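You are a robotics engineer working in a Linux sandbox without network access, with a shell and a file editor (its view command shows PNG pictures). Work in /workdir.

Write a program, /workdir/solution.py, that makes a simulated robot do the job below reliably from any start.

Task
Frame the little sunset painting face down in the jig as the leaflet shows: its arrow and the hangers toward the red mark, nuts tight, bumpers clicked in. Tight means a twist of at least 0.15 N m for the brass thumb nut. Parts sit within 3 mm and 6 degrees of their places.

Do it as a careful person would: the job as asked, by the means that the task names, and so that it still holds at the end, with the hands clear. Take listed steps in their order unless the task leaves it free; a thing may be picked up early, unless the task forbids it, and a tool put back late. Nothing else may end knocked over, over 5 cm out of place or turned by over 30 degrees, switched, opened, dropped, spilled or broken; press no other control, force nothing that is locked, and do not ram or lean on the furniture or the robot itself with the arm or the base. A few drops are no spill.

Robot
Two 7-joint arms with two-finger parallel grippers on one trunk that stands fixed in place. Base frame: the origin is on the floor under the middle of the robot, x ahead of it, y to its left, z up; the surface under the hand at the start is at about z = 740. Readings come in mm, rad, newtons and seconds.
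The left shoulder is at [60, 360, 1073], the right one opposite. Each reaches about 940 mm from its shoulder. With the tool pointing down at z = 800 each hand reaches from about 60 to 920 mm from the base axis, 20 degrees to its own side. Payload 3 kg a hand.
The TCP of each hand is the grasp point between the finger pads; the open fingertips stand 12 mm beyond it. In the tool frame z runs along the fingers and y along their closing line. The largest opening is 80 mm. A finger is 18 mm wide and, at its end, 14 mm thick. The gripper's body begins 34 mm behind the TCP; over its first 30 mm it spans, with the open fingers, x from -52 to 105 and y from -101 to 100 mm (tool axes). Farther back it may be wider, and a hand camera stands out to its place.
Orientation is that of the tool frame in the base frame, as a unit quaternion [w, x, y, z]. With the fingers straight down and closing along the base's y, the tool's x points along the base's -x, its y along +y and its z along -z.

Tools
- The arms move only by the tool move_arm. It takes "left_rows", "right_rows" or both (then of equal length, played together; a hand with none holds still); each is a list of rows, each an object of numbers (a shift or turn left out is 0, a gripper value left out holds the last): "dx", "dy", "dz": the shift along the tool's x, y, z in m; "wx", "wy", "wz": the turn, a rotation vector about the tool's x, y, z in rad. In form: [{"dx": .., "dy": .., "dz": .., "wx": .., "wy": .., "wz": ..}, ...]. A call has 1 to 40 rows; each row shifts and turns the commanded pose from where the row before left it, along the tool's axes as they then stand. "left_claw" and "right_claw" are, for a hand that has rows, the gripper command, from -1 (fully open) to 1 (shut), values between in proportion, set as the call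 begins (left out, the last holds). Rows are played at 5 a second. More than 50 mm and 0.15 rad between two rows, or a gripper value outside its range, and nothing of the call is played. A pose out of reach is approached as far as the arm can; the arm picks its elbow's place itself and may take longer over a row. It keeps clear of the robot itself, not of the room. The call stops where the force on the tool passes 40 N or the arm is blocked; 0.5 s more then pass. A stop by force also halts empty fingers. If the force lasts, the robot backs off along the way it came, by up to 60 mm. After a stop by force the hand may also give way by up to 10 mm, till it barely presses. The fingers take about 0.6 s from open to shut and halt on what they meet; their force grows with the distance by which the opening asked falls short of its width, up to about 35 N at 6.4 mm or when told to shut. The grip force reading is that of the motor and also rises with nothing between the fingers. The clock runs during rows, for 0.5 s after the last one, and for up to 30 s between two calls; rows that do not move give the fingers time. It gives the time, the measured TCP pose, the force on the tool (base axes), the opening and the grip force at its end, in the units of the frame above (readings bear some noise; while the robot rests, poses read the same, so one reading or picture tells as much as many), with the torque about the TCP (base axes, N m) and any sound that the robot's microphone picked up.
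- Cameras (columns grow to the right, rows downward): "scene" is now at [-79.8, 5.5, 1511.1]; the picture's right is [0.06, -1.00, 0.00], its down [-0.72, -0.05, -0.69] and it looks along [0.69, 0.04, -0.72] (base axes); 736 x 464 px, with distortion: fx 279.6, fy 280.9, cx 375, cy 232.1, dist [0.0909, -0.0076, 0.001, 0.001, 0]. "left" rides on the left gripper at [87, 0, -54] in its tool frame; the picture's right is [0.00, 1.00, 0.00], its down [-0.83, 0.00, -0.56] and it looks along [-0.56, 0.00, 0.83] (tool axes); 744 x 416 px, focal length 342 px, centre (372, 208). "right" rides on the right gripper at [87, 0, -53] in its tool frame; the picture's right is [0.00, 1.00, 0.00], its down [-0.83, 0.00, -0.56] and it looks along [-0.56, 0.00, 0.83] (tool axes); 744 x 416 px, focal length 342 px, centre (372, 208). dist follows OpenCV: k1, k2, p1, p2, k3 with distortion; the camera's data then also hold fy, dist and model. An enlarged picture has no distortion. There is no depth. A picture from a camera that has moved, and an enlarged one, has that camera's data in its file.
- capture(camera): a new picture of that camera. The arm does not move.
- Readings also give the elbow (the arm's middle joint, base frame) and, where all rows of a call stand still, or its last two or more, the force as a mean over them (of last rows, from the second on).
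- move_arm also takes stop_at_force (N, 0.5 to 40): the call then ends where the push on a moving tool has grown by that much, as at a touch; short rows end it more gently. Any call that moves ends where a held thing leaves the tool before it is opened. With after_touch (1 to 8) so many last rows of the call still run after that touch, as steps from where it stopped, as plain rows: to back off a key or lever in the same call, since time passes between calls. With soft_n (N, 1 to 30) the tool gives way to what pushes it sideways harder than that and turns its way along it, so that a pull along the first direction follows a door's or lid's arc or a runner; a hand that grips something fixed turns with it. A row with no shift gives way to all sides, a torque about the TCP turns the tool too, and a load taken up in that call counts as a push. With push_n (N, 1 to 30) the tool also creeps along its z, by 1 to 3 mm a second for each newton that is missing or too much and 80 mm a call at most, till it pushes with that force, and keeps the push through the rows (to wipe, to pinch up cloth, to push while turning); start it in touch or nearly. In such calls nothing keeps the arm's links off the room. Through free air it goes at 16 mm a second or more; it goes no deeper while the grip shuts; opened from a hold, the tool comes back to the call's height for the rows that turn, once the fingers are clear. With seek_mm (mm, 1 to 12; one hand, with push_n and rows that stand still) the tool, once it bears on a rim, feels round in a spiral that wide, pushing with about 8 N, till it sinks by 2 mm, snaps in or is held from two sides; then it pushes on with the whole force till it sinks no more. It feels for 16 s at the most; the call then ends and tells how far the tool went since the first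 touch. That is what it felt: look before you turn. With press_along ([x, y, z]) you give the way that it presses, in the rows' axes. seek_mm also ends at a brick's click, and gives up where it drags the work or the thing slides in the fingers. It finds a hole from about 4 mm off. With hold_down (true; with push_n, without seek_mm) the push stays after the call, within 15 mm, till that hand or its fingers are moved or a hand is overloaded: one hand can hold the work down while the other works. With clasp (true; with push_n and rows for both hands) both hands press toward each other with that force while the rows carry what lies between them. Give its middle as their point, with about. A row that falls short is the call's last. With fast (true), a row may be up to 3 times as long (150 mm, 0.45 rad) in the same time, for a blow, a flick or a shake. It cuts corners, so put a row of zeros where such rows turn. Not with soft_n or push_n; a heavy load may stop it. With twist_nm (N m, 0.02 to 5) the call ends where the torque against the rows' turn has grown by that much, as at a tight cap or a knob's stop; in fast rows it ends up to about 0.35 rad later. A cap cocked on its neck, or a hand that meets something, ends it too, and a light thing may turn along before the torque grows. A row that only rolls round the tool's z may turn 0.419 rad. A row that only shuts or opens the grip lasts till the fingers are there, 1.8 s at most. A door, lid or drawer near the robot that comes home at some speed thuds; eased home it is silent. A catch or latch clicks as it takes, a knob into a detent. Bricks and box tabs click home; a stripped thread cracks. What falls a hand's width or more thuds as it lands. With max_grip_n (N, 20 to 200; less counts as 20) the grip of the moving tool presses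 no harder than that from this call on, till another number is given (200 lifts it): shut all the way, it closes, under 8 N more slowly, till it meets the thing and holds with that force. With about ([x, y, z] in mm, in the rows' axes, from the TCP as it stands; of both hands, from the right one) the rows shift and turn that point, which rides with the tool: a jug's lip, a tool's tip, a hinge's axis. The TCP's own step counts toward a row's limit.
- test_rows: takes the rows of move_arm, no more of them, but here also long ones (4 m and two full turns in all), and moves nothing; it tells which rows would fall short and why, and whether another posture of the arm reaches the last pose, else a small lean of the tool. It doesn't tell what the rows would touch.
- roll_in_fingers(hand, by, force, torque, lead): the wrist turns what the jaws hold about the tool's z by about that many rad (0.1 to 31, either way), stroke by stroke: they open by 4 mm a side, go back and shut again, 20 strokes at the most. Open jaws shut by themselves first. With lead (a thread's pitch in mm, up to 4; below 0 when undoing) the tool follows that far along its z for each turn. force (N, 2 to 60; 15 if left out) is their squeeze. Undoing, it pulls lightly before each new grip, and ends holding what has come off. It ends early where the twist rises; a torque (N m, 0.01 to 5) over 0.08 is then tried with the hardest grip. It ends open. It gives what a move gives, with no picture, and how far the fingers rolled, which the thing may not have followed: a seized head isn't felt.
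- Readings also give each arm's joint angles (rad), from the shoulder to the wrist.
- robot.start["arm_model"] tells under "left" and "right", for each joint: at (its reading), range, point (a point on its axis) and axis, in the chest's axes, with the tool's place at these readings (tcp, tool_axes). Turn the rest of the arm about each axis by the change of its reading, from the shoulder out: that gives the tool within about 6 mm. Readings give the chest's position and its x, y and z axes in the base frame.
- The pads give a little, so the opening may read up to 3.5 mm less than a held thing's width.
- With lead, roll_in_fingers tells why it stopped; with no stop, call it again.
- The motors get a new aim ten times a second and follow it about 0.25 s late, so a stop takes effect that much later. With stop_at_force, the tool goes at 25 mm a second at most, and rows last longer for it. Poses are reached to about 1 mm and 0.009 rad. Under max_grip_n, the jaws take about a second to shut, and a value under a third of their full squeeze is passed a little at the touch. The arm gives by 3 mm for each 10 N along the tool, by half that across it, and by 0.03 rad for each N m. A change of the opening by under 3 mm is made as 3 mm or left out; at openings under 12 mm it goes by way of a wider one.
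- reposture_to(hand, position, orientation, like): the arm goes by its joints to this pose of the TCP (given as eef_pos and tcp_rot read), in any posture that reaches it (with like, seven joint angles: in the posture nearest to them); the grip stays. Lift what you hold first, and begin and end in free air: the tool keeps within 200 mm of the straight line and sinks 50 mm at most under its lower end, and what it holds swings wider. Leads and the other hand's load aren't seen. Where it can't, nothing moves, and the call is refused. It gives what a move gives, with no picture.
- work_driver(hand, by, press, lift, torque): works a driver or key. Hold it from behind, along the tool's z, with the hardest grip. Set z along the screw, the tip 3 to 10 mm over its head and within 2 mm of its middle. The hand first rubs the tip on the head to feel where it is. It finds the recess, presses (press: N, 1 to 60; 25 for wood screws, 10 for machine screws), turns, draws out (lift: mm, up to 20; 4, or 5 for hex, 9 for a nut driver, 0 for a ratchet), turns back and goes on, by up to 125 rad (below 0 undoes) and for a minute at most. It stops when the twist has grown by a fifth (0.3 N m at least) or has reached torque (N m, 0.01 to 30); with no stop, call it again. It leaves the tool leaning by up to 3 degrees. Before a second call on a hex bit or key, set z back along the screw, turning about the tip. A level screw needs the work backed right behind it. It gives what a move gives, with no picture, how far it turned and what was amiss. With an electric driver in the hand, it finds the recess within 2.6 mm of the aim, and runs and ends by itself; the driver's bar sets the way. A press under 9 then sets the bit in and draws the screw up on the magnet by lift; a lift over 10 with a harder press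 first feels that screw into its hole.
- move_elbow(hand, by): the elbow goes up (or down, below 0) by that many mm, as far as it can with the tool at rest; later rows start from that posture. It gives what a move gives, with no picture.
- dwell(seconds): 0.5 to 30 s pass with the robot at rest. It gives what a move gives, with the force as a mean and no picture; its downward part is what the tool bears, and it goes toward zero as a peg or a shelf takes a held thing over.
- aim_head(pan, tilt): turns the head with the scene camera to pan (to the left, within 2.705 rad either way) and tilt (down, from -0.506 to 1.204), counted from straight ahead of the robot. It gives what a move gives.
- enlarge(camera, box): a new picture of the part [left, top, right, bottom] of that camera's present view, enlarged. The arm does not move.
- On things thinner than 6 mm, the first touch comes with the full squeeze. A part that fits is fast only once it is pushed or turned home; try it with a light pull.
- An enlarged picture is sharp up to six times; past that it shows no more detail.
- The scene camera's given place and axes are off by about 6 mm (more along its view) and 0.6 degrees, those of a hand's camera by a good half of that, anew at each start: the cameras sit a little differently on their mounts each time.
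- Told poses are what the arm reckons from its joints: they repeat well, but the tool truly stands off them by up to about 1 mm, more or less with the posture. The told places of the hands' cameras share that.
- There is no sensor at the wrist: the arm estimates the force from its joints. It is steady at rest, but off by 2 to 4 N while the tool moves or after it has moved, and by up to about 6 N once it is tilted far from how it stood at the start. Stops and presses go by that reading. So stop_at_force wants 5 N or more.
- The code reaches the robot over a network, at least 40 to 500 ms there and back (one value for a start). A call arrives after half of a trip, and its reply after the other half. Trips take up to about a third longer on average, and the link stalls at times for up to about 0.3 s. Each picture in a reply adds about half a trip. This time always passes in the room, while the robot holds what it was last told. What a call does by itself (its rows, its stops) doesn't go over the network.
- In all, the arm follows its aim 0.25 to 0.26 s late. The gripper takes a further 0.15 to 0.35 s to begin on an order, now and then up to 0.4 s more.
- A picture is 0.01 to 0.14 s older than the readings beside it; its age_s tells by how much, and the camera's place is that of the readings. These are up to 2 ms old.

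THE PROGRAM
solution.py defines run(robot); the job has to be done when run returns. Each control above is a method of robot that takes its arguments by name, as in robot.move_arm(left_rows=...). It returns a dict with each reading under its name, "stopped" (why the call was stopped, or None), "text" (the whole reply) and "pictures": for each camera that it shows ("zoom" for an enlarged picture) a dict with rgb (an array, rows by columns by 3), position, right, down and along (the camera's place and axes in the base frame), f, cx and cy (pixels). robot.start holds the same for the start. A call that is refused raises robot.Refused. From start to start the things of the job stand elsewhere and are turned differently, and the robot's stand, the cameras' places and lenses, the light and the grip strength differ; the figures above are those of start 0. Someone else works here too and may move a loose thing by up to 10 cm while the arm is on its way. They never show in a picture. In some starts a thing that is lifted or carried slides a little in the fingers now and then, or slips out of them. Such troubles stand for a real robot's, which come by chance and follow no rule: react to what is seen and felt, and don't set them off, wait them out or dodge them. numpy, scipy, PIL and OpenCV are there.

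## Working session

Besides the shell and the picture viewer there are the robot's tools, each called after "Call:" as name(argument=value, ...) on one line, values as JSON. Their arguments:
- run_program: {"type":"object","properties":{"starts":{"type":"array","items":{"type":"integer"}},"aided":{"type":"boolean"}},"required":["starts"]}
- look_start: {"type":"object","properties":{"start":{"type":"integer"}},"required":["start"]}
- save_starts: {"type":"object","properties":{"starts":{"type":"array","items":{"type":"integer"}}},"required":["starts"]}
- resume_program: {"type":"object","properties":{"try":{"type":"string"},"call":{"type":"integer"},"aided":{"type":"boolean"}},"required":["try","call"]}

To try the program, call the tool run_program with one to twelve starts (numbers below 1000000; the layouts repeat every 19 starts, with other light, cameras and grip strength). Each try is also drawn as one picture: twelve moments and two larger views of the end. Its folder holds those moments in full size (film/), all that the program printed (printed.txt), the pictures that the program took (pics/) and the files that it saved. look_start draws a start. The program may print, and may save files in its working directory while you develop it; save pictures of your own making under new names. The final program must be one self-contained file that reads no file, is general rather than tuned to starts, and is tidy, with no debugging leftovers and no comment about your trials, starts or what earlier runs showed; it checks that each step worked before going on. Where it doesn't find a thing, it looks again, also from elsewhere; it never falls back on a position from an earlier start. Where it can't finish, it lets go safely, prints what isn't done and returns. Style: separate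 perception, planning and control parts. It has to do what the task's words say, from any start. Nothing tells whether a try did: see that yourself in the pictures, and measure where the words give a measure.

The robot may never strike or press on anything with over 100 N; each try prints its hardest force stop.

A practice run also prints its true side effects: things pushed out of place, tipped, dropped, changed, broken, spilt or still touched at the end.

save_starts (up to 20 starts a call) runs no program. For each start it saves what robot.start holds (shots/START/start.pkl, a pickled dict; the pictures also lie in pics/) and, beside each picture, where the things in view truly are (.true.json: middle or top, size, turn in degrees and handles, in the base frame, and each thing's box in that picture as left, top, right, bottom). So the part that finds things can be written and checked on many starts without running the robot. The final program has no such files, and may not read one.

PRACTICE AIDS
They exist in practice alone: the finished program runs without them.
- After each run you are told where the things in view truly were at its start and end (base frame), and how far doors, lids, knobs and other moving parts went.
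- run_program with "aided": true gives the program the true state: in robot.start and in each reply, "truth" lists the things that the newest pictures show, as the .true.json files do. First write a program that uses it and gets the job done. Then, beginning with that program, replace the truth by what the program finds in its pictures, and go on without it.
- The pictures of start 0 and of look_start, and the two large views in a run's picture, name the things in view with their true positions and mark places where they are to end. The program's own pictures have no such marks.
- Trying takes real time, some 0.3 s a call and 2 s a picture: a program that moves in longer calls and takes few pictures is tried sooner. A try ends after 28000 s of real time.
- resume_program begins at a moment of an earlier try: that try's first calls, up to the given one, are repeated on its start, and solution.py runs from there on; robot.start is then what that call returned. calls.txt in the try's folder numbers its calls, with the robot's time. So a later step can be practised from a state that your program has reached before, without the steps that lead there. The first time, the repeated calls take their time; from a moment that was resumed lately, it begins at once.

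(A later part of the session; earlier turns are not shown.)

```bash
cd /workdir && cat src/d_fit.py
```

```text
# =============================================================================
# Perception: pictures, and fitting shapes to the edges in them.
# =============================================================================

OVEREXPOSED = 250.0


class View:
    """One picture without distortion, with the pose of its camera."""

    def __init__(self, picture, mount, opening):
        self.rgb = picture["rgb"].astype(np.float32)
        self.image = cv2.GaussianBlur(self.rgb, (0, 0), 0.7)
        self.size = np.array(self.rgb.shape[1::-1])
        self.focal = picture["f"]
        self.centre = np.array([picture["cx"], picture["cy"]]) - 0.5
        left, _, right = np.linalg.svd(np.column_stack([picture["right"], picture["down"], picture["along"]]))
        self.told = from_axes(*(left @ right).T, picture["position"])
        self.mount = mount
        self.opening = opening  # of the fingers, which hide a part of the picture

    @property
    def pose(self):
        return self.told @ self.mount.correction

    @property
    def tool(self):
        return self.told @ self.mount.tool

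    @property
    def screens(self):
        return [] if self.opening is None else [Body(finger_shape(round(self.opening), 1.0), self.tool)]

    @property
    def eye(self):
        return self.pose[:3, 3]

    def project(self, points):
        local = carry(inverse(self.pose), points)
        return self.focal * local[..., :2] / np.maximum(local[..., 2:], 1.0) + self.centre

    def rays(self, pixels):
        flat = (np.asarray(pixels, float) - self.centre) / self.focal
        return np.concatenate([flat, np.ones_like(flat[..., :1])], axis=-1) @ self.pose[:3, :3].T

    def onto(self, pixels, height):
        """Where pixels meet a level plane."""
        rays = self.rays(pixels)
        return self.eye + rays * ((height - self.eye[2]) / np.minimum(rays[..., 2:], -1e-3))

    def scale(self, points):
        """Pixels per mm at points."""
        return self.focal / np.maximum((points - self.eye) @ self.pose[:3, 2], 1.0)

    def shows(self, points, margin=3, screens=()):
        """Which points are in the picture and not behind something."""
        pixels = self.project(points)
        shown = np.all((pixels > margin) & (pixels < self.size - 1 - margin), axis=1)
        shown &= (points - self.eye) @ self.pose[:3, 2] > 20
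        for body in (*self.screens, *screens):
            if shown.any():
                shown[shown] = ~body.hides(points[shown], self.eye)
        return shown

    def white(self):
        """The colour of the bright grey things in the picture. Its cast is taken from those not overexposed."""
        def brightest(pixels):
            return np.median(pixels[pixels.min(1) >= np.percentile(pixels.min(1), 80)], axis=0)

        pixels = self.image[::4, ::4].reshape(-1, 3)
        grey = pixels[pixels.min(1) > 0.72 * pixels.max(1)]
        sound = grey[grey.max(1) < OVEREXPOSED]
        if len(sound) < 50:
            return np.full(3, 220.0, np.float32)
        return brightest(sound) * np.max(brightest(grey) / brightest(sound))

    def balance(self, colours):
        """Colours as shares of white. An overexposed channel is taken to be as bright as the brightest."""
        tints = colours / self.white
        return np.where(colours < OVEREXPOSED, tints, tints.max(-1, keepdims=True))

    @property
    def balanced(self):
        return self.balance(self.image)

    def tints(self, points):
        return self.balance(self.colours(self.project(points)))

    def colours(self, pixels):
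        pixels = np.asarray(pixels, np.float32)
        if pixels.size == 0:
            return np.zeros(pixels.shape[:-1] + (3,), np.float32)
        grid = pixels.reshape(len(pixels), -1, 2)
        found = cv2.remap(self.image, grid, None, cv2.INTER_LINEAR, borderMode=cv2.BORDER_REPLICATE)
        return found.reshape(pixels.shape[:-1] + (3,))


class Mount:
    """Where a camera and the tool that carries it truly are, seen from the camera's told pose."""

    def __init__(self):
        self.correction = np.eye(4)
        self.tool = inverse(CAMERA)


class Trace:
    """The edges of a body as one view should show them."""

    def __init__(self, view, body, screens=()):
        self.view, self.body = view, body
        chosen, local, outline = body.shape.visible(carry(inverse(body.pose), view.eye))
        shown = view.shows(carry(body.pose, local), screens=screens)
        self.chosen, self.local, self.outline = chosen[shown], local[shown], outline[shown]
        self.points = carry(body.pose, self.local)
        self.pixels = view.project(self.points)
        ahead = view.project(self.points + 0.1 * body.shape.tangents[self.chosen] @ body.pose[:3, :3].T)
        self.scale = view.scale(self.points)
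        seen_length = np.linalg.norm(ahead - self.pixels, axis=1) / (0.1 * self.scale)
        self.along = unit(ahead - self.pixels)
        self.across = self.along[:, ::-1] * (-1, 1)
        self.weights = body.shape.weights[self.chosen] * np.minimum(1.0, seen_length)

    def search(self, reach_mm):
        """For each sample, the offset in pixels of the likeliest edge, and its contrast."""
        if not len(self.pixels):
            return np.zeros(0), np.zeros(0)
        reach = np.clip(reach_mm * self.scale, 1.5, 45)
        steps = np.arange(-math.ceil(reach.max()) - 2, math.ceil(reach.max()) + 3)
        lines = self.pixels[:, None] + steps[None, :, None] * self.across[:, None]
        width = np.clip(0.4 * self.body.shape.spacing * self.scale, 1.0, 5.0)[:, None] * self.along
        profile = sum(self.view.colours(lines + k * width[:, None]) for k in (-1, -0.5, 0, 0.5, 1)) / 5
        slope = np.linalg.norm(profile[:, 2:] - profile[:, :-2], axis=2)
        contrast = slope / (profile[:, 1:-1].mean(2) + 25)
        before, here, after = slope[:, :-2], slope[:, 1:-1], slope[:, 2:]
        offsets = steps[2:-2] + 0.5 * (before - after) / np.minimum(before - 2 * here + after, -1e-6)
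        peaks = (here >= before) & (here > after) & (np.abs(offsets) <= reach[:, None])
        merit = np.where(peaks, np.sqrt(contrast[:, 1:-1]), 0)
        merit *= np.exp(-0.5 * np.minimum((offsets / reach[:, None]) ** 2, 4) * 1.5)
        best = (np.arange(len(merit)), merit.argmax(1))
        found = merit[best] > 0
        return np.where(found, offsets[best], 0), np.where(found, contrast[:, 1:-1][best], 0)

    def pull(self):
        """How each sample's pixel moves across its edge when its point moves in the base frame."""
        pose = self.view.pose
        flat = (self.pixels - self.view.centre) / self.view.focal
        local = np.c_[self.across, -np.sum(self.across * flat, axis=1)] * self.scale[:, None]
        return local @ pose[:3, :3].T

    def body_slopes(self):
        pull = self.pull() @ self.body.pose[:3, :3]
        return np.c_[pull, np.cross(self.local, pull)]

    def camera_slopes(self):
        pose = self.view.pose
        pull = self.pull() @ pose[:3, :3]
        return -np.c_[pull, np.cross(carry(inverse(pose), self.points), pull)]

    def trust(self, offsets, contrast, reach_mm):
        """The weight of each found edge in a fit, in 1 / pixels squared."""
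        spread = np.maximum(0.45 * reach_mm * self.scale, 0.6)
        firm = np.clip((contrast - 0.02) / 0.12, 0, 1)
        return self.weights * firm / (1 + (offsets / spread) ** 2) / (0.5 + (0.15 * self.scale) ** 2)

    def agreement(self):
        """The length of the edges that show where they should, and of those that should show,
        each spread over the directions across them."""
        offsets, contrast = self.search(0.9)
        near = np.exp(-0.5 * (offsets / np.hypot(0.3 * self.scale, 0.5)) ** 2)
        lengths = self.weights * self.body.shape.spacing * np.where(self.outline, 1.0, 0.6)
        across = unit(self.pull()[:, :2])
        shown = lengths * near * np.clip((contrast - 0.025) / 0.06, 0, 1)
        return [(across.T * weights) @ across for weights in (shown, lengths)]


@dataclass
class Prior:
    """What is known of a pose beforehand: its spread along and about some axes, in mm and degrees."""
    pose: np.ndarray
    along: tuple = (30, 30, 30)
    about: tuple = (30, 30, 30)
    axes: np.ndarray = field(default_factory=lambda: np.eye(3))

    def terms(self, body):
        """The normal equations that pull a step of the body toward the prior."""
        rotation, middle = body.pose[:3, :3], body.shape.middle
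        error = np.r_[body.middle - carry(self.pose, middle),
                      Rotation.from_matrix(rotation @ self.pose[:3, :3].T).as_rotvec()]
        slopes = np.kron(np.eye(2), rotation)
        slopes[:3, 3:] = rotation @ np.cross(np.eye(3), middle).T
        whiten = np.kron(np.eye(2), self.axes.T) / np.r_[self.along, np.radians(self.about)][:, None]
        slopes = whiten @ slopes
        return slopes.T @ slopes, -slopes.T @ whiten @ error


def lying(pose, height=0.3):
    """The prior of a thing that lies on a level surface."""
    return Prior(pose, (50, 50, height), (0.02, 0.02, 60))


@dataclass
class Match:
    """A body fitted to views. support is the share of its edges that show, evidence their length in mm,
    balance how evenly they show in all directions, and supports the share in each view."""
    body: Body
    support: float
    evidence: float
    balance: float
    supports: np.ndarray

    @property
    def merit(self):
        return self.evidence * self.support ** 2

    @property
    def credit(self):
        """The support, less what a bar owes to its long edges alone: they also show when it is off along them."""
        return self.support * (min(1.0, self.balance / 0.4) if self.body.shape in BARS else 1.0)


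def fit(body, views, reaches, prior=None, screens=(), play=0.3, mounts=(), slacks=None):
    """Moves a copy of body, and the given mounts, till its edges lie on those in the views.
    Each view has a slack of about play mm, as the arm is not quite where it tells."""
    body, prior = Body(body.shape, body.pose), prior or Prior(body.pose)
    first = 6 + 6 * len(mounts)
    slacks = np.zeros((len(views), 3)) if slacks is None else np.array(slacks)

    def traces():
        return [Trace(view, Body(body.shape, shift(*slack) @ body.pose), screens) for view, slack in zip(views, slacks)]

    for reach in reaches:
        normal = np.diag(np.r_[np.zeros(6), np.tile([1 / 25] * 3 + [1e4] * 3, len(mounts)),
                               np.full(slacks.size, 1 / play ** 2)])
        right = -np.diag(normal) * np.concatenate(
            [np.zeros(6), *(step_of(mount.correction) for mount in mounts), slacks.ravel()])
        normal[:6, :6], right[:6] = prior.terms(body)
        for k, trace in enumerate(traces()):
            offsets, contrast = trace.search(reach)
            slopes = np.zeros((len(offsets), len(right)))
            slopes[:, :6] = trace.body_slopes()
            slopes[:, first + 3 * k:first + 3 * k + 3] = trace.pull()
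            if trace.view.mount in mounts:
                slopes[:, 6 + 6 * mounts.index(trace.view.mount):][:, :6] = trace.camera_slopes()
            weighted = slopes.T * trace.trust(offsets, contrast, reach)
            normal += weighted @ slopes
            right += weighted @ offsets
        step = np.linalg.solve(normal, right)
        body.pose = body.pose @ nudge(step[:6])
        for k, mount in enumerate(mounts):
            mount.correction = mount.correction @ nudge(step[6 + 6 * k:12 + 6 * k])
        slacks += step[first:].reshape(-1, 3)
    tallies = np.array([trace.agreement() for trace in traces()]) + 1e-6 * np.eye(2) * [[[[0]], [[1]]]]
    shown, expected = np.trace(tallies, axis1=2, axis2=3).T
    shares = np.linalg.eigvals(np.linalg.solve(*tallies.sum(0)[::-1])).real
    return Match(body, shown.sum() / expected.sum(), shown.sum(), shares.min() / max(shares.max(), 1e-6),
                 shown / expected)


class EdgeField:
    """How strongly a square of a view shows an edge in each of eight directions."""

    def __init__(self, view, point, radius, density):
        scale = view.scale(point)
        self.zoom = min(1.0, density / scale)
        self.half = math.ceil(radius * scale * self.zoom) + 2
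        self.centre = view.project(point)
        size = 2 * self.half + 1
        source = cv2.GaussianBlur(view.rgb, (0, 0), 0.7 / self.zoom) if self.zoom < 0.9 else view.image
        warp = np.c_[np.eye(2) * self.zoom, self.half - self.zoom * self.centre]
        patch = cv2.warpAffine(source, warp, (size, size), borderMode=cv2.BORDER_REPLICATE)
        dx, dy = (cv2.Sobel(patch, cv2.CV_32F, *order, scale=0.25) for order in ((1, 0), (0, 1)))
        xx, xy, yy = (np.sum(a * b, axis=2) for a, b in ((dx, dx), (dx, dy), (dy, dy)))
        slopes = np.array([np.sqrt(np.maximum(c * c * xx + 2 * c * s * xy + s * s * yy, 0))
                           for c, s in circle(1, sides=16)[:8].tolist()]) / (patch.mean(2) + 25)
        strength = np.clip((slopes - 1.5 * np.roll(slopes, 4, axis=0) - 0.01) / 0.12, 0, 1) ** 0.7
        self.strength = np.array([cv2.GaussianBlur(layer, (0, 0), 0.6) for layer in strength]).ravel()
        self.size = size

    def scores(self, trace, shifts):
        """The mean strength under a trace for each shift of it, in pixels of this field."""
        keep = slice(None, None, 1 + len(trace.pixels) // 160)
        x, y = np.round((trace.pixels[keep] - self.centre) * self.zoom + self.half).astype(int).T
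        layer = np.round(np.arctan2(*trace.across[keep].T[::-1]) * 8 / np.pi).astype(int) % 8
        places = ((layer * self.size + y) * self.size + x)[:, None] + shifts @ (1, self.size)
        weights = trace.weights[keep] * np.where(trace.outline[keep], 1.0, 0.6)
        return weights @ self.strength.take(places, mode="clip") / (weights.sum() + 3)


def slid(view, bodies, reach, screens=(), density=2.0):
    """Slides each body level, by up to reach mm, to where its edges show best. Returns pairs of score and body."""
    point = np.mean([body.middle for body in bodies], axis=0)
    radius = max(1.15 * body.shape.radius + np.linalg.norm(body.middle - point) for body in bodies)
    edges = EdgeField(view, point, radius + reach, density)
    span = math.ceil(reach * view.scale(point) * edges.zoom)
    shifts = np.argwhere(np.hypot(*np.mgrid[-span:span + 1, -span:span + 1]) <= span) - span
    found = []
    for body in bodies:
        trace = Trace(view, body, screens)
        scores = edges.scores(trace, shifts)
        middle = body.middle
        offset = view.onto(view.project(middle) + shifts[scores.argmax()] / edges.zoom, middle[2]) - middle
        found.append((scores.max(), Body(body.shape, shift(*offset) @ body.pose)))
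    return found


def best_first(pairs):
    return sorted(pairs, key=lambda pair: -pair[0])


def hunt(view, bodies, reach, screens=(), density=2.0):
    return best_first(slid(view, bodies, reach, screens, density))
```

```bash
cd /workdir && sed -n 1,480p src/e_detect.py
```

```text
# =============================================================================
# Perception: finding things.
# =============================================================================

def blobs(mask, least):
    """The pixels of each patch of a mask that has at least so many."""
    count, labels, stats, _ = cv2.connectedComponentsWithStats(mask.astype(np.uint8))
    return [np.argwhere(labels == k)[:, ::-1] for k in range(1, count) if stats[k, cv2.CC_STAT_AREA] >= least]


def opened(mask, size):
    return cv2.morphologyEx(mask.astype(np.uint8), cv2.MORPH_OPEN, np.ones((size, size), np.uint8))


def footprint(view, pixels, height):
    """The smallest rectangle round pixels on a level plane: its pose, x along its short side, and its sides."""
    (x, y), sides, angle = cv2.minAreaRect(view.onto(pixels, height)[:, :2].astype(np.float32))
    return shift(x, y, height) @ turn(Z, angle + 90 * (sides[0] > sides[1])), sorted(sides)


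def find_jig(view, height):
    """The jig, found by its green felt, which is paler in some lights than in others."""
    red, green, blue = view.balanced.transpose(2, 0, 1)
    matches = []
    for over_red, over_blue in ((1.02, 1.05), (1.06, 1.01), (1.1, 0.95), (0.94, 0.9)):
        felt = (green > over_red * red) & (green > over_blue * blue) & (green < 0.8) & clear_of(view, [])
        for pixels in blobs(opened(felt, 5), 3000):
            pose, sides = footprint(view, pixels, height)
            for guess in (pose, pose @ turn(Z, 180)) if 130 < sides[0] < 230 and 170 < sides[1] < 290 else ():
                match = fit(Body(JIG, guess), [view], (14, 10, 8, 6, 4, 3, 2, 1.5), lying(guess, 10))
                mark = view.tints(carry(match.body.pose, [(106, 0, 0)]))[0]
                if match.support > 0.3 and mark[0] > 1.6 * mark[1] and mark[2] > 0.75 * mark[1]:
                    matches.append(match)
    return max(matches, key=lambda match: match.support).body if matches else None


def calibrate(jig, views):
    """Fits the jig and the mounts of the cameras to views from many sides."""
    views = [view for view in views if len(Trace(view, jig).chosen) > 250]
    mounts = list({view.mount: None for view in views})
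    for reach, depths in ((14, (-12, -8, -4, 0, 4, 8, 12)), (6, (-3, 0, 3))):
        slacks = []
        for view in views:
            sight = unit(jig.middle - view.eye)
            best = hunt(view, [Body(JIG, shift(*depth * sight) @ jig.pose) for depth in depths], reach)[0][1]
            slacks.append(best.middle - jig.middle)
        match = fit(jig, views, (3, 2, 2, 1.5, 1, 1), lying(jig.pose, 10), mounts=mounts, slacks=slacks)
        jig = match.body
    return match


def calibrate_fingers(view):
    """Finds where the fingers truly are in a view of them."""
    bare = copy.copy(view)
    bare.opening = None
    fingers = Body(finger_shape(round(view.opening)), view.tool)
    match = fit(fingers, [bare], (2, 1.5, 1, 0.7, 0.5, 0.4), Prior(view.tool, (2, 2, 2), (0.02,) * 3), play=0.01)
    if match.support > 0.5:
        view.mount.tool = inverse(view.told) @ placed(view.tool, match.body.pose[:3, 3])


def locate(view, views, guesses, reach, screens=(), tries=2):
    """The best fit of a large thing that lies within reach of one of the guesses."""
    found = hunt(view, guesses, reach, screens, density=min(1.0, 30 / reach))[:tries]
    coarse = (reach / 12,) if reach > 40 else ()
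    views = [other for other in views if len(Trace(other, found[0][1], screens).chosen) > 30] or [view]
    matches = [fit(body, views, coarse + (4, 3, 2, 1.5, 1), lying(body.pose, 1), screens) for _, body in found]
    return max(matches, key=lambda match: match.evidence * match.support)


def clear_of(view, bodies):
    """The mask of the pixels that none of the bodies, nor a finger, covers."""
    mask = np.ones(view.rgb.shape[:2], np.uint8)
    for body in (*view.screens, *bodies):
        for solid in body.shape.solids:
            corners = carry(body.pose, solid.corners)
            if np.all((corners - view.eye) @ view.pose[:3, 2] > 5):
                cv2.fillConvexPoly(mask, cv2.convexHull(np.round(view.project(corners)).astype(np.int32)), 0)
    return mask > 0


def patches(views, test, height, short, long, covered=(), least=800):
    """The footprints of the patches whose colour passes a test and whose sides lie in the given ranges."""
    for view in views:
        mask = test(*view.balanced.transpose(2, 0, 1)) & clear_of(view, covered)
        for pixels in blobs(opened(mask, 5 if least > 200 else 2), least):
            pose, sides = footprint(view, pixels, height)
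            if short[0] < sides[0] < short[1] and long[0] < sides[1] < long[1]:
                yield view, pose, sides


def aslant(match, views, known, table):
    """The fit of a large thing that may lean on what lies under it, if that shows better than the given one."""
    best, screens = match, screening(known)
    ground = [body for body in known if body.clearance(match.body) < 30]
    views = [view for view in views if len(Trace(view, match.body, screens).chosen) > 30] or views
    for _ in range(2):
        fits = [fit(start, views, (5, 4, 3, 2, 1.5, 1, 1), Prior(start.pose, (30, 30, 4), (4, 4, 30)), screens)
                for start in (best.body, rested(best.body, ground, table))]
        best = max(best, *fits, key=lambda each: each.support)
    return best if best.support > match.support + 0.07 else match


def set_on(shape, attitude, spot, known, table):
    """A large thing at rest over a spot, on whatever lies there."""
    ground = [body for body in known if body.shape not in (*LIES, LEAFLET)]
    return rested(set_down(shape, attitude, (*spot[:2], ground_under(spot + 20 * Z, ground, table))), ground, table)


def turned(body, degrees):
    """The body turned about the vertical through its middle."""
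    return Body(body.shape, shift(*body.middle) @ turn(Z, degrees) @ shift(*-body.middle) @ body.pose)


def fit_bar(view, views, patch, sides, up, ground, known, table):
    """The fit of a bar that lies along a dark patch on some ground, with a given direction of it up."""
    attitudes = [(shape, patch @ turn(Z, yaw) @ swing(up, Z)) for shape in (PLAIN_BAR, SHORT_BAR) for yaw in (90, 270)]
    floor = np.r_[patch[:2, 3], ground_under((*patch[:2, 3], table + 5), ground, table)]
    guesses = [set_down(shape, attitude, floor) for shape, attitude in attitudes]
    guesses += [set_on(shape, attitude, patch[:3, 3], ground, table) for shape, attitude in attitudes if ground]
    guesses = [turned(guess, yaw) for guess in guesses for yaw in np.arange(-9, 10, 1.5)]
    match = locate(view, views, guesses, max(sides[0] / 2, abs(230 - sides[1]) / 2) + 8, screening(known), tries=4)
    match = aslant(match, views, known, table) if 0.15 < match.support < 0.65 else match
    return named_bar(match, views, known) if match.support > 0.35 else match


def find_bars(views, known, table, wanted):
    """The fits of the dark bars, the best first. Those that stand free on the table are the easiest to find."""
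    def dark(red, green, blue):
        return (red + green + blue < 1.5) & (green < 1.03 * red) & (blue > 0.6 * red)

    def fitted(view, patch, sides, ground):
        matches = []
        for up, lack in stances(PLAIN_BAR, Z):
            if not matches or matches[0][0] < 0.65:
                match = fit_bar(view, views, patch, sides, up, ground, others, table)
                matches.append((match.support * (match.balance > 0.6) - 0.1 * lack, match))
        return best_first(matches)[0]

    bars, others = [], list(known)
    leaflets = [body for body in known if body.shape is LEAFLET]
    for widest, height, flats in ((70, 10, (JIG, BOARD)), (130, 10, (JIG, BOARD)), (90, 25, ())):
        for view in views if any(sum(body.shape is shape for body in others) < KIT[shape] for shape in BARS) else ():
            covered = screening(others) + [body for body in known if body.shape in flats]
            for _, patch, sides in patches([view], dark, table + height, (15, widest), (90, 330), covered):
                if wanted(patch[:3, 3]) and view.shows(patch[None, :3, 3], screens=leaflets)[0]:
                    score, match = fitted(view, patch, sides, () if flats else others)
                    if score > 0.45 and wanted(match.body.middle) and not any(map(match.body.overlaps, others)):
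                        bars.append(match)
                        others.append(match.body)
    return sorted(bars, key=lambda match: -match.support)


def named_bar(match, views, known):
    """Tells the bars apart: the short ones by their ends, the long ones by the brass of the hangers.
    These hardly show on a bar that lies on its side, which then is the one not known to be elsewhere."""
    other, screens = PLAIN_BAR if match.body.shape is SHORT_BAR else SHORT_BAR, screening(known)
    poses = [match.body.pose @ shift(side * np.ptp(FRAME_HALF)) for side in (-1, 1)]
    match = max([match] + [fit(Body(other, pose), views, (3, 2, 1.5, 1), lying(pose, 1), screens) for pose in poses],
                key=lambda each: each.support)
    if match.body.shape is PLAIN_BAR:
        points = carry(match.body.pose, np.vstack([ring(circle(5, x, y, 8), z) for x, y, z in HANGERS]))
        tints = np.vstack([view.tints(points[view.shows(points)]) for view in views])
        brass = np.sum(tints[:, 2] < 0.6 * tints[:, 1]) > 0.4 * len(tints)
        if stance(match.body)[1]:
            brass = not any(body.shape is HANGER_BAR for body in known)
        match.body.shape = HANGER_BAR if brass else DRILLED_BAR
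    return match


def find_painting(views, table):
    """The painting face up on its rack. Its sky is pink and its sea blue."""
    def vivid(red, green, blue):
        colours = np.stack([red, green, blue])
        paint = (blue > 1.15 * green) | (blue > 1.4 * red) | (red > 2 * green)
        paint &= colours.max(0) > 1.25 * colours.min(0)
        return cv2.morphologyEx(paint.astype(np.uint8), cv2.MORPH_CLOSE, np.ones((9, 9), np.uint8)) > 0

    foot = table + RACK.high[2]
    for view, pose, _ in patches(views, vivid, foot + PAINTING_THICKNESS, (95, 165), (150, 220)):
        guesses = [set_down(PAINTING, pose @ turn(Z, yaw) @ turn(X, 180), (*pose[:2, 3], foot)) for yaw in range(-8, 9)]
        match = locate(view, views, guesses, 25)
        if match.support > 0.4:
            points = carry(match.body.pose, [(x, y, 0) for x in (-40, -30, 30, 40) for y in range(-75, 76, 15)])
            tints = view.tints(points)
            warmth = tints[:, 0] / tints.sum(1)
            sea, sky = (np.median(half) for half in np.split(warmth, 2))
            return Body(PAINTING, match.body.pose @ turn(Z, 180 * (sea > sky)))
    return None


def find_painting_back(views, known, table):
    """The painting face down, found by its red arrow."""
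    def red_ink(red, green, blue):
        return (red > 1.8 * green) & (blue > 0.75 * green)

    for view, pose, _ in patches(views, red_ink, table + 35, (8, 24), (40, 75), least=60):
        guesses = [set_on(PAINTING, pose @ turn(Z, yaw), pose[:3, 3], ground, table)
                   for yaw in (90, 270) for ground in (known, [body for body in known if body.shape is JIG])]
        match = locate(view, views, [turned(guess, yaw) for guess in guesses for yaw in range(-12, 13, 2)], 20, tries=4)
        match = aslant(match, views, known, table)
        flanks = view.tints(carry(match.body.pose, [(x, y, PAINTING_THICKNESS) for x in (12, -12) for y in (-4, 4)]))
        redness = flanks[:, 0] / flanks[:, 1]
        if match.support > 0.45:
            return Body(PAINTING, match.body.pose @ turn(Z, 180 * (redness[2:].sum() > redness[:2].sum())))
    return None


def find_board(views, table, screens):
    """The wooden board on which some of the parts lie."""
    def wooden(red, green, blue):
        return (red > 1.15 * green) & (green > 1.25 * blue)

    for view, pose, _ in patches(views, wooden, table + 8, (120, 200), (200, 300), screens):
        guesses = [set_down(BOARD, pose @ turn(Z, flip + yaw), (*pose[:2, 3], table))
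                   for flip in (0, 180) for yaw in range(-8, 9)]
        match = locate(view, views, guesses, 30, screens)
        if match.support > 0.4:
            return match.body
    return None


def follow_board(board, views, screens):
    """The pose of the board, which is loose and may have been pushed aside."""
    view = max(views, key=lambda view: len(Trace(view, board, screens).chosen))
    if len(Trace(view, board, screens).chosen) < 100:
        return board.pose
    stays = locate(view, views, [board], 2, screens)
    moved = locate(view, views, [turned(board, yaw) for yaw in range(-14, 15, 2)], 50, screens, tries=4)
    return moved.body.pose if moved.support > max(0.5, stays.support + 0.15) else board.pose


def find_leaflet(view, jig):
    """The leaflet, which leans back somewhere behind the jig."""
    guesses = [Body(LEAFLET, jig.pose @ shift(x, y, -JIG_THICKNESS) @ turn(Z, yaw) @ turn(Y, -60))
               for x in range(160, 341, 30) for y in range(-200, 201, 50) for yaw in range(-20, 21, 4)]
    matches = [locate(view, [view], [turned(guess, yaw) for yaw in range(-4, 5)], 15)
               for _, guess in hunt(view, guesses, 32, density=0.45)[:6]]
    match = max(matches, key=lambda match: match.support)
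    return match.body if match.support > 0.38 else None


def find_easel_kit(views, jig):
    """The things of the next work place, which begins to the left of the bars."""
    guesses = [Body(EASEL_KIT, jig.pose @ shift(x, y, -JIG_THICKNESS) @ turn(Z, yaw))
               for x in range(-120, 121, 20) for y in range(560, 721, 20) for yaw in (-2, 0, 2)]
    views = sorted(views, key=lambda view: -view.eye[1])[:2]
    match = max((locate(view, views, guesses, 15) for view in views), key=lambda match: match.merit)
    return match.body if match.support > 0.3 else None


def ground_under(points, bodies, table):
    """The height of the nearest surface under each point."""
    points = np.asarray(points, float)
    ground = np.full(points.shape[:-1], table)
    for body in bodies:
        for solid in body.shape.solids:
            if np.linalg.norm((points - carry(body.pose, solid.middle))[..., :2], axis=-1).min() < solid.radius:
                planes = solid.planes @ inverse(body.pose)
                rise = np.where(np.abs(planes[:, 2]) < 1e-6, 1e-6, planes[:, 2])
                heights = -(points[..., :2] @ planes[:, :2].T + planes[:, 3]) / rise
                top, bottom = heights[..., rise > 0].min(-1), heights[..., rise < 0].max(-1)
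                ground = np.where((bottom < top) & (bottom < points[..., 2]), np.maximum(ground, top), ground)
    return ground[()]


def rested(body, bodies, table):
    """A body as it comes to rest over the same spot, tipping where the ground is uneven."""
    middle, attitude, step = body.middle, placed(body.pose, (0, 0, 0)), 6.0
    spokes = body.shape.feelers - body.shape.middle
    while step > 0.5:
        attitudes = np.array([attitude] + [turn(axis, step) @ attitude for axis in ring(circle(1, sides=8), 0)])
        points = middle + spokes @ attitudes[:, :3, :3].transpose(0, 2, 1)
        lifts = np.max(ground_under(points + 6 * Z, bodies, table) - points[..., 2], axis=1)
        best = lifts.argmin() if lifts.min() < lifts[0] - 0.01 else 0
        attitude, step = attitudes[best], step if best else step / 3
    return Body(body.shape, placed(attitude, middle + lifts[0] * Z) @ shift(*-body.shape.middle))


def screening(bodies):
    """Those of the bodies that stand high enough to hide a part."""
    return [body for body in bodies if body.shape not in (JIG, BOARD, LEAFLET)]


def odd_spots(view, known, table):
    """The places on the ground where a view shows edges of several directions that no known body accounts for."""
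    scale = view.scale(view.onto(view.size / 2, table))
    dx, dy = (cv2.Sobel(view.image, cv2.CV_32F, *order, scale=0.25) for order in ((1, 0), (0, 1)))
    xx, xy, yy = (np.sum(a * b, axis=2) for a, b in ((dx, dx), (dx, dy), (dy, dy)))
    firm = np.clip((np.sqrt(xx + yy) / (view.image.mean(2) + 25) - 0.04) / 0.08, 0, 1)
    patterned = [body for body in known if body.shape in (*LIES, LEAFLET, EASEL_KIT) or body.pose[2, 2] < 0]
    free = clear_of(view, patterned).astype(np.uint8)
    for body in known:
        trace = Trace(view, body)
        half = trace.along * (0.6 * body.shape.spacing * trace.scale)[:, None]
        dashes = np.stack([trace.pixels - half, trace.pixels + half], 1)
        cv2.polylines(free, np.round(dashes).astype(np.int32), False, 0)
    weight = firm * cv2.erode(free, np.ones((2 * round(0.8 * scale + 1) + 1,) * 2, np.uint8)) / (xx + yy + 1e-6)
    xx, xy, yy = (cv2.GaussianBlur(weight * term, (0, 0), 6 * scale) for term in (xx, xy, yy))
    oddness = scale * ((xx + yy) / 2 - np.hypot((xx - yy) / 2, xy))
    spots = []
    for y, x in np.argwhere((oddness == ndimage.maximum_filter(oddness, round(12 * scale))) & (oddness > 0.11)):
        ray = view.onto(np.tile((x, y), (45, 1)), table + np.arange(52.0, 7, -1)[:, None])
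        ground = ground_under(ray, known, table)
        first = np.argmax(ground >= ray[:, 2] - 8.01)
        spots.append((oddness[y, x], np.r_[ray[first, :2], ground[first]]))
    return spots


def colour_class(tints, sheen=0.0):
    """Which kinds of part could have each of these colours. A sheen makes a bright yellow so much paler."""
    red, green, blue = tints.T
    yellow = (blue < (0.62 + sheen * (green > 0.55)) * green) & (green > 0.68 * red) & (green < 1.08 * red)
    glare = (tints.min(1) > 0.7) & (blue < 1.02 * green)
    return {PEG: yellow, NUT: yellow | glare & (green > 1.0),
            CLIP: (tints.min(1) > 0.78 * tints.max(1)) & (green > 0.5),
            BUMPER: (blue > 0.45 * green) & (blue < 0.9 * green) & (green > 0.58 * red) & (green < 0.92 * red)}


def colour_support(body, views, screens=(), points=None, sheen=0.0):
    """The share of a body's inner points, or of the given ones, that show in its own colour."""
    points = body.inner if points is None else points
    tints = np.vstack([view.tints(points[view.shows(points, screens=screens)]) for view in views])
    return np.mean(colour_class(tints, sheen)[body.shape]) if len(tints) else 0.0


def coloured_top(body, views, screens):
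    """Whether a level body's colour shows where its top should be."""
    points = body.inner
    points[:, 2] = body.corners[:, 2].max()
    return colour_support(body, views, screens, points, sheen=0.14) > 0.6


def propped(views, body, ground, table, screens):
    """The score and body that suit the views best when a part is let lean on the edges near it."""
    for yaws, radii in (((-14, -7, 0, 7, 14), (3, 6)), ((-3, 0, 3), (1.5,))):
        middle = body.middle
        offsets = np.vstack([np.zeros(3)] + [ring(circle(radius, sides=6), 0) for radius in radii])
        bodies = [rested(Body(body.shape, shift(*middle + offset) @ turn(Z, yaw) @ shift(*-middle) @ body.pose),
                         ground, table) for yaw in yaws for offset in offsets]
        scores = np.mean([[score for score, _ in slid(view, bodies, 1.5, screens)] for view in views[:3]], axis=0)
        body = bodies[scores.argmax()]
    return scores.max(), body


def unsunk(match, views, known, table):
    """The given fit or, if that has sunk into the ground, the best one on the ground."""
    body, sight = match.body, match.body.middle - views[0].eye
    foot = body.corners[body.corners[:, 2].argmin()]
    probes = np.array([(x, y, max(z, table) + 3) for x, y, z in (foot, body.middle)])
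    depth = ground_under(probes, [other for other in known if other.shape not in LIES], table).min() - foot[2]
    if depth < 2.5:
        return match
    pose = shift(*sight * depth / sight[2]) @ body.pose
    return fit(Body(body.shape, pose), views, (2, 1.5, 1, 0.7), Prior(pose, (5, 5, 0.05), (1, 1, 15)), screening(known))


def grounded(match, views, known, table):
    """The fit of the same body at rest on what lies under it, unless the views show it propped up."""
    ground = [other for other in known if other.shape not in LIES and other.clearance(match.body) < 12]
    body, sight = match.body, match.body.middle - views[0].eye
    for _ in range(2):
        rise = rested(body, ground, table).middle[2] - body.middle[2]
        body = Body(body.shape, shift(*sight * rise / sight[2]) @ body.pose)
    rest = rested(body, ground, table)
    if stance(rest)[2] < 2:
        rest = laid_flat(rest, ground_under(rest.middle, ground, table))
    rise = rest.middle[2] - match.body.middle[2]
    if angle_apart(rest.pose, match.body.pose) < 12 and abs(rise) < 10:
        settled = fit(rest, views, (2, 1.5, 1, 0.7, 0.5), lying(rest.pose, 0.02), screening(known))
        if settled.support > np.mean(match.supports[:len(views)]) - 0.12:
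            return settled
    return match


def recognise(views, spot, shapes, known, table, reach):
    """The best fit of a small part near a spot on the ground, or None. views[0] is searched."""
    screens = screening(known)
    ground = [body for body in known if body.shape not in LIES and body.gap(spot[None], 50) < 50]

    def fitted(found):
        for _, body in best_first(found)[:3]:
            match = fit(body, views, (3, 2.5, 2, 1.5, 1, 1), Prior(body.pose, (5, 5, 2), (8, 8, 15)), screens)
            match = unsunk(match, views, known, table)
            match.support *= min(1.0, colour_support(match.body, views, screens) / 0.6)
            match.support *= min(1.0, match.evidence / (3.5 * body.shape.radius))
            yield match

    matches = []
    for shape in shapes:
        found = []
        for tip, headings in LIES[shape]:
            guesses = [set_down(shape, turn(Z, yaw) @ tip, spot) for yaw in headings]
            ranked = hunt(views[0], guesses, reach, screens, density=1.6)
            found += ranked[:1] + [pair for pair in ranked if angle_apart(pair[1].pose, ranked[0][1].pose) > 90][:1]
        found = [pair for pair in found if pair[0] > 0.2 and colour_support(pair[1], views[:1], screens) > 0.35]
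        flat = list(fitted(found))
        if shape not in ROUND and 0.3 < max((match.support for match in flat), default=0) < 0.75:
            uneven = [body for _, body in best_first(found)[:4]
                      if np.abs(ground_under(body.corners + 6 * Z, ground, table) - spot[2]).max() > 2]
            matches += fitted([propped(views, body, ground, table, screens) for body in uneven])
        matches += flat
    return max(matches, key=lambda match: match.merit, default=None)


def views_of(point, views, screens, most=4):
    """The views that show a place best, one for each camera position."""
    around = point + ring(circle(16, sides=8), 6)
    ranked = []
    for view in views:
        share = np.mean(view.shows(around, screens=screens))
        if share > 0.3:
            ranked.append((share ** 2 * view.scale(point) * unit(view.eye - point)[2], view))
    chosen = []
    for _, view in best_first(ranked):
        if all(np.linalg.norm(view.eye - other.eye) > 20 for other in chosen):
            chosen.append(view)
    return chosen[:most]


def find_small(views, known, table, wanted):
    """The fits of the small parts that the views show beside the known bodies, the best first."""
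    spots = best_first(pair for view in views for pair in odd_spots(view, known, table))
    matches, tried, screens = [], [], screening(known)
    rings = [centre for body in known if body.shape is HANGER_BAR for centre in carry(body.pose, HANGERS)]
    for _, spot in spots:
        if not wanted(spot) or any(np.linalg.norm(spot - other) < 9 for other in tried):
            continue
        tried.append(spot)
        chosen = views_of(spot, views, screens)
        if chosen and not any(match.body.gap(spot[None] + 6 * Z) < 4 for match in matches if match.support > 0.6):
            classes = colour_class(chosen[0].tints(spot + np.vstack([ring(circle(r, sides=12), 8) for r in (3, 6, 9)])))
            match = recognise(chosen, spot, [shape for shape in LIES if classes[shape].mean() > 0.07], known, table, 17)
            if (match and match.support > 0.4 and match.balance > 0.45 and not any(map(match.body.overlaps, known))
                    and all(np.linalg.norm(match.body.middle - centre) > 11 for centre in rings)):
                match.body = grounded(match, chosen, known, table).body
                matches.append(match)
    kept = []
    for match in sorted(matches, key=lambda match: -match.merit):
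        if not any(match.body.overlaps(other.body) for other in kept):
            kept.append(match)
    return kept


def two_faced(body, view):
    """Whether a part looks much the same in a view when it is turned over."""
    if body.shape is CLIP:
        return stance(body)[1] != 1 and angle_between(view.eye - body.middle, Z) < 12
    return body.shape is NUT and stance(body)[1] == 1


def wrong_way_up(body, view):
    """Whether a body is a nut that lies flat with its other face up. The boss shows as rings round the hole."""
    if body.shape is not NUT or abs(body.pose[2, 2]) < 0.95:
        return False
    top = body.corners[:, 2].max()
    points = np.array([ring(circle(radius, *body.middle[:2], 24), top) for radius in np.arange(4, 8.1, 0.5)])
    shades = view.colours(view.project(points)).mean(2)
    ringed = np.median(np.abs(np.diff(shades, axis=0)).max(0) / (shades.mean(0) + 25)) > 0.08
    return ringed != (body.pose[2, 2] < 0)


def refit(views, body, known, table, thorough):
    """The fit of a loose thing that should lie about where body does. views[0] is the newest.
    A thorough search also tries the other ways in which it could lie."""
    view, screens = views[0], screening(known)
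    if body.shape in LIES:
        guess = hunt(view, [body], 4, screens)[0][1]
        match = fit(guess, views, (2, 1.5, 1, 0.7), Prior(body.pose, (5, 5, 1), (4, 4, 15)), screens, play=0.6)
        match = unsunk(match, views, known, table)
        spot = np.r_[body.middle[:2], ground_under(body.middle, known, table)]
        other = thorough and recognise(views, spot, [body.shape], known, table, 15)
        doubtful = match.support > 0.5 and two_faced(body, view)
        if other and other.merit > match.merit * (2 if doubtful else 1):
            match = other
        if thorough and wrong_way_up(match.body, view):
            guess = set_down(NUT, match.body.pose @ turn(X, 180), np.r_[match.body.middle[:2], spot[2]])
            match = fit(guess, views, (3, 2, 1.5, 1, 0.7), lying(guess.pose), screens, play=0.6)
    else:
        match = locate(view, [view], [body], 12 if thorough else 6, screens)
```

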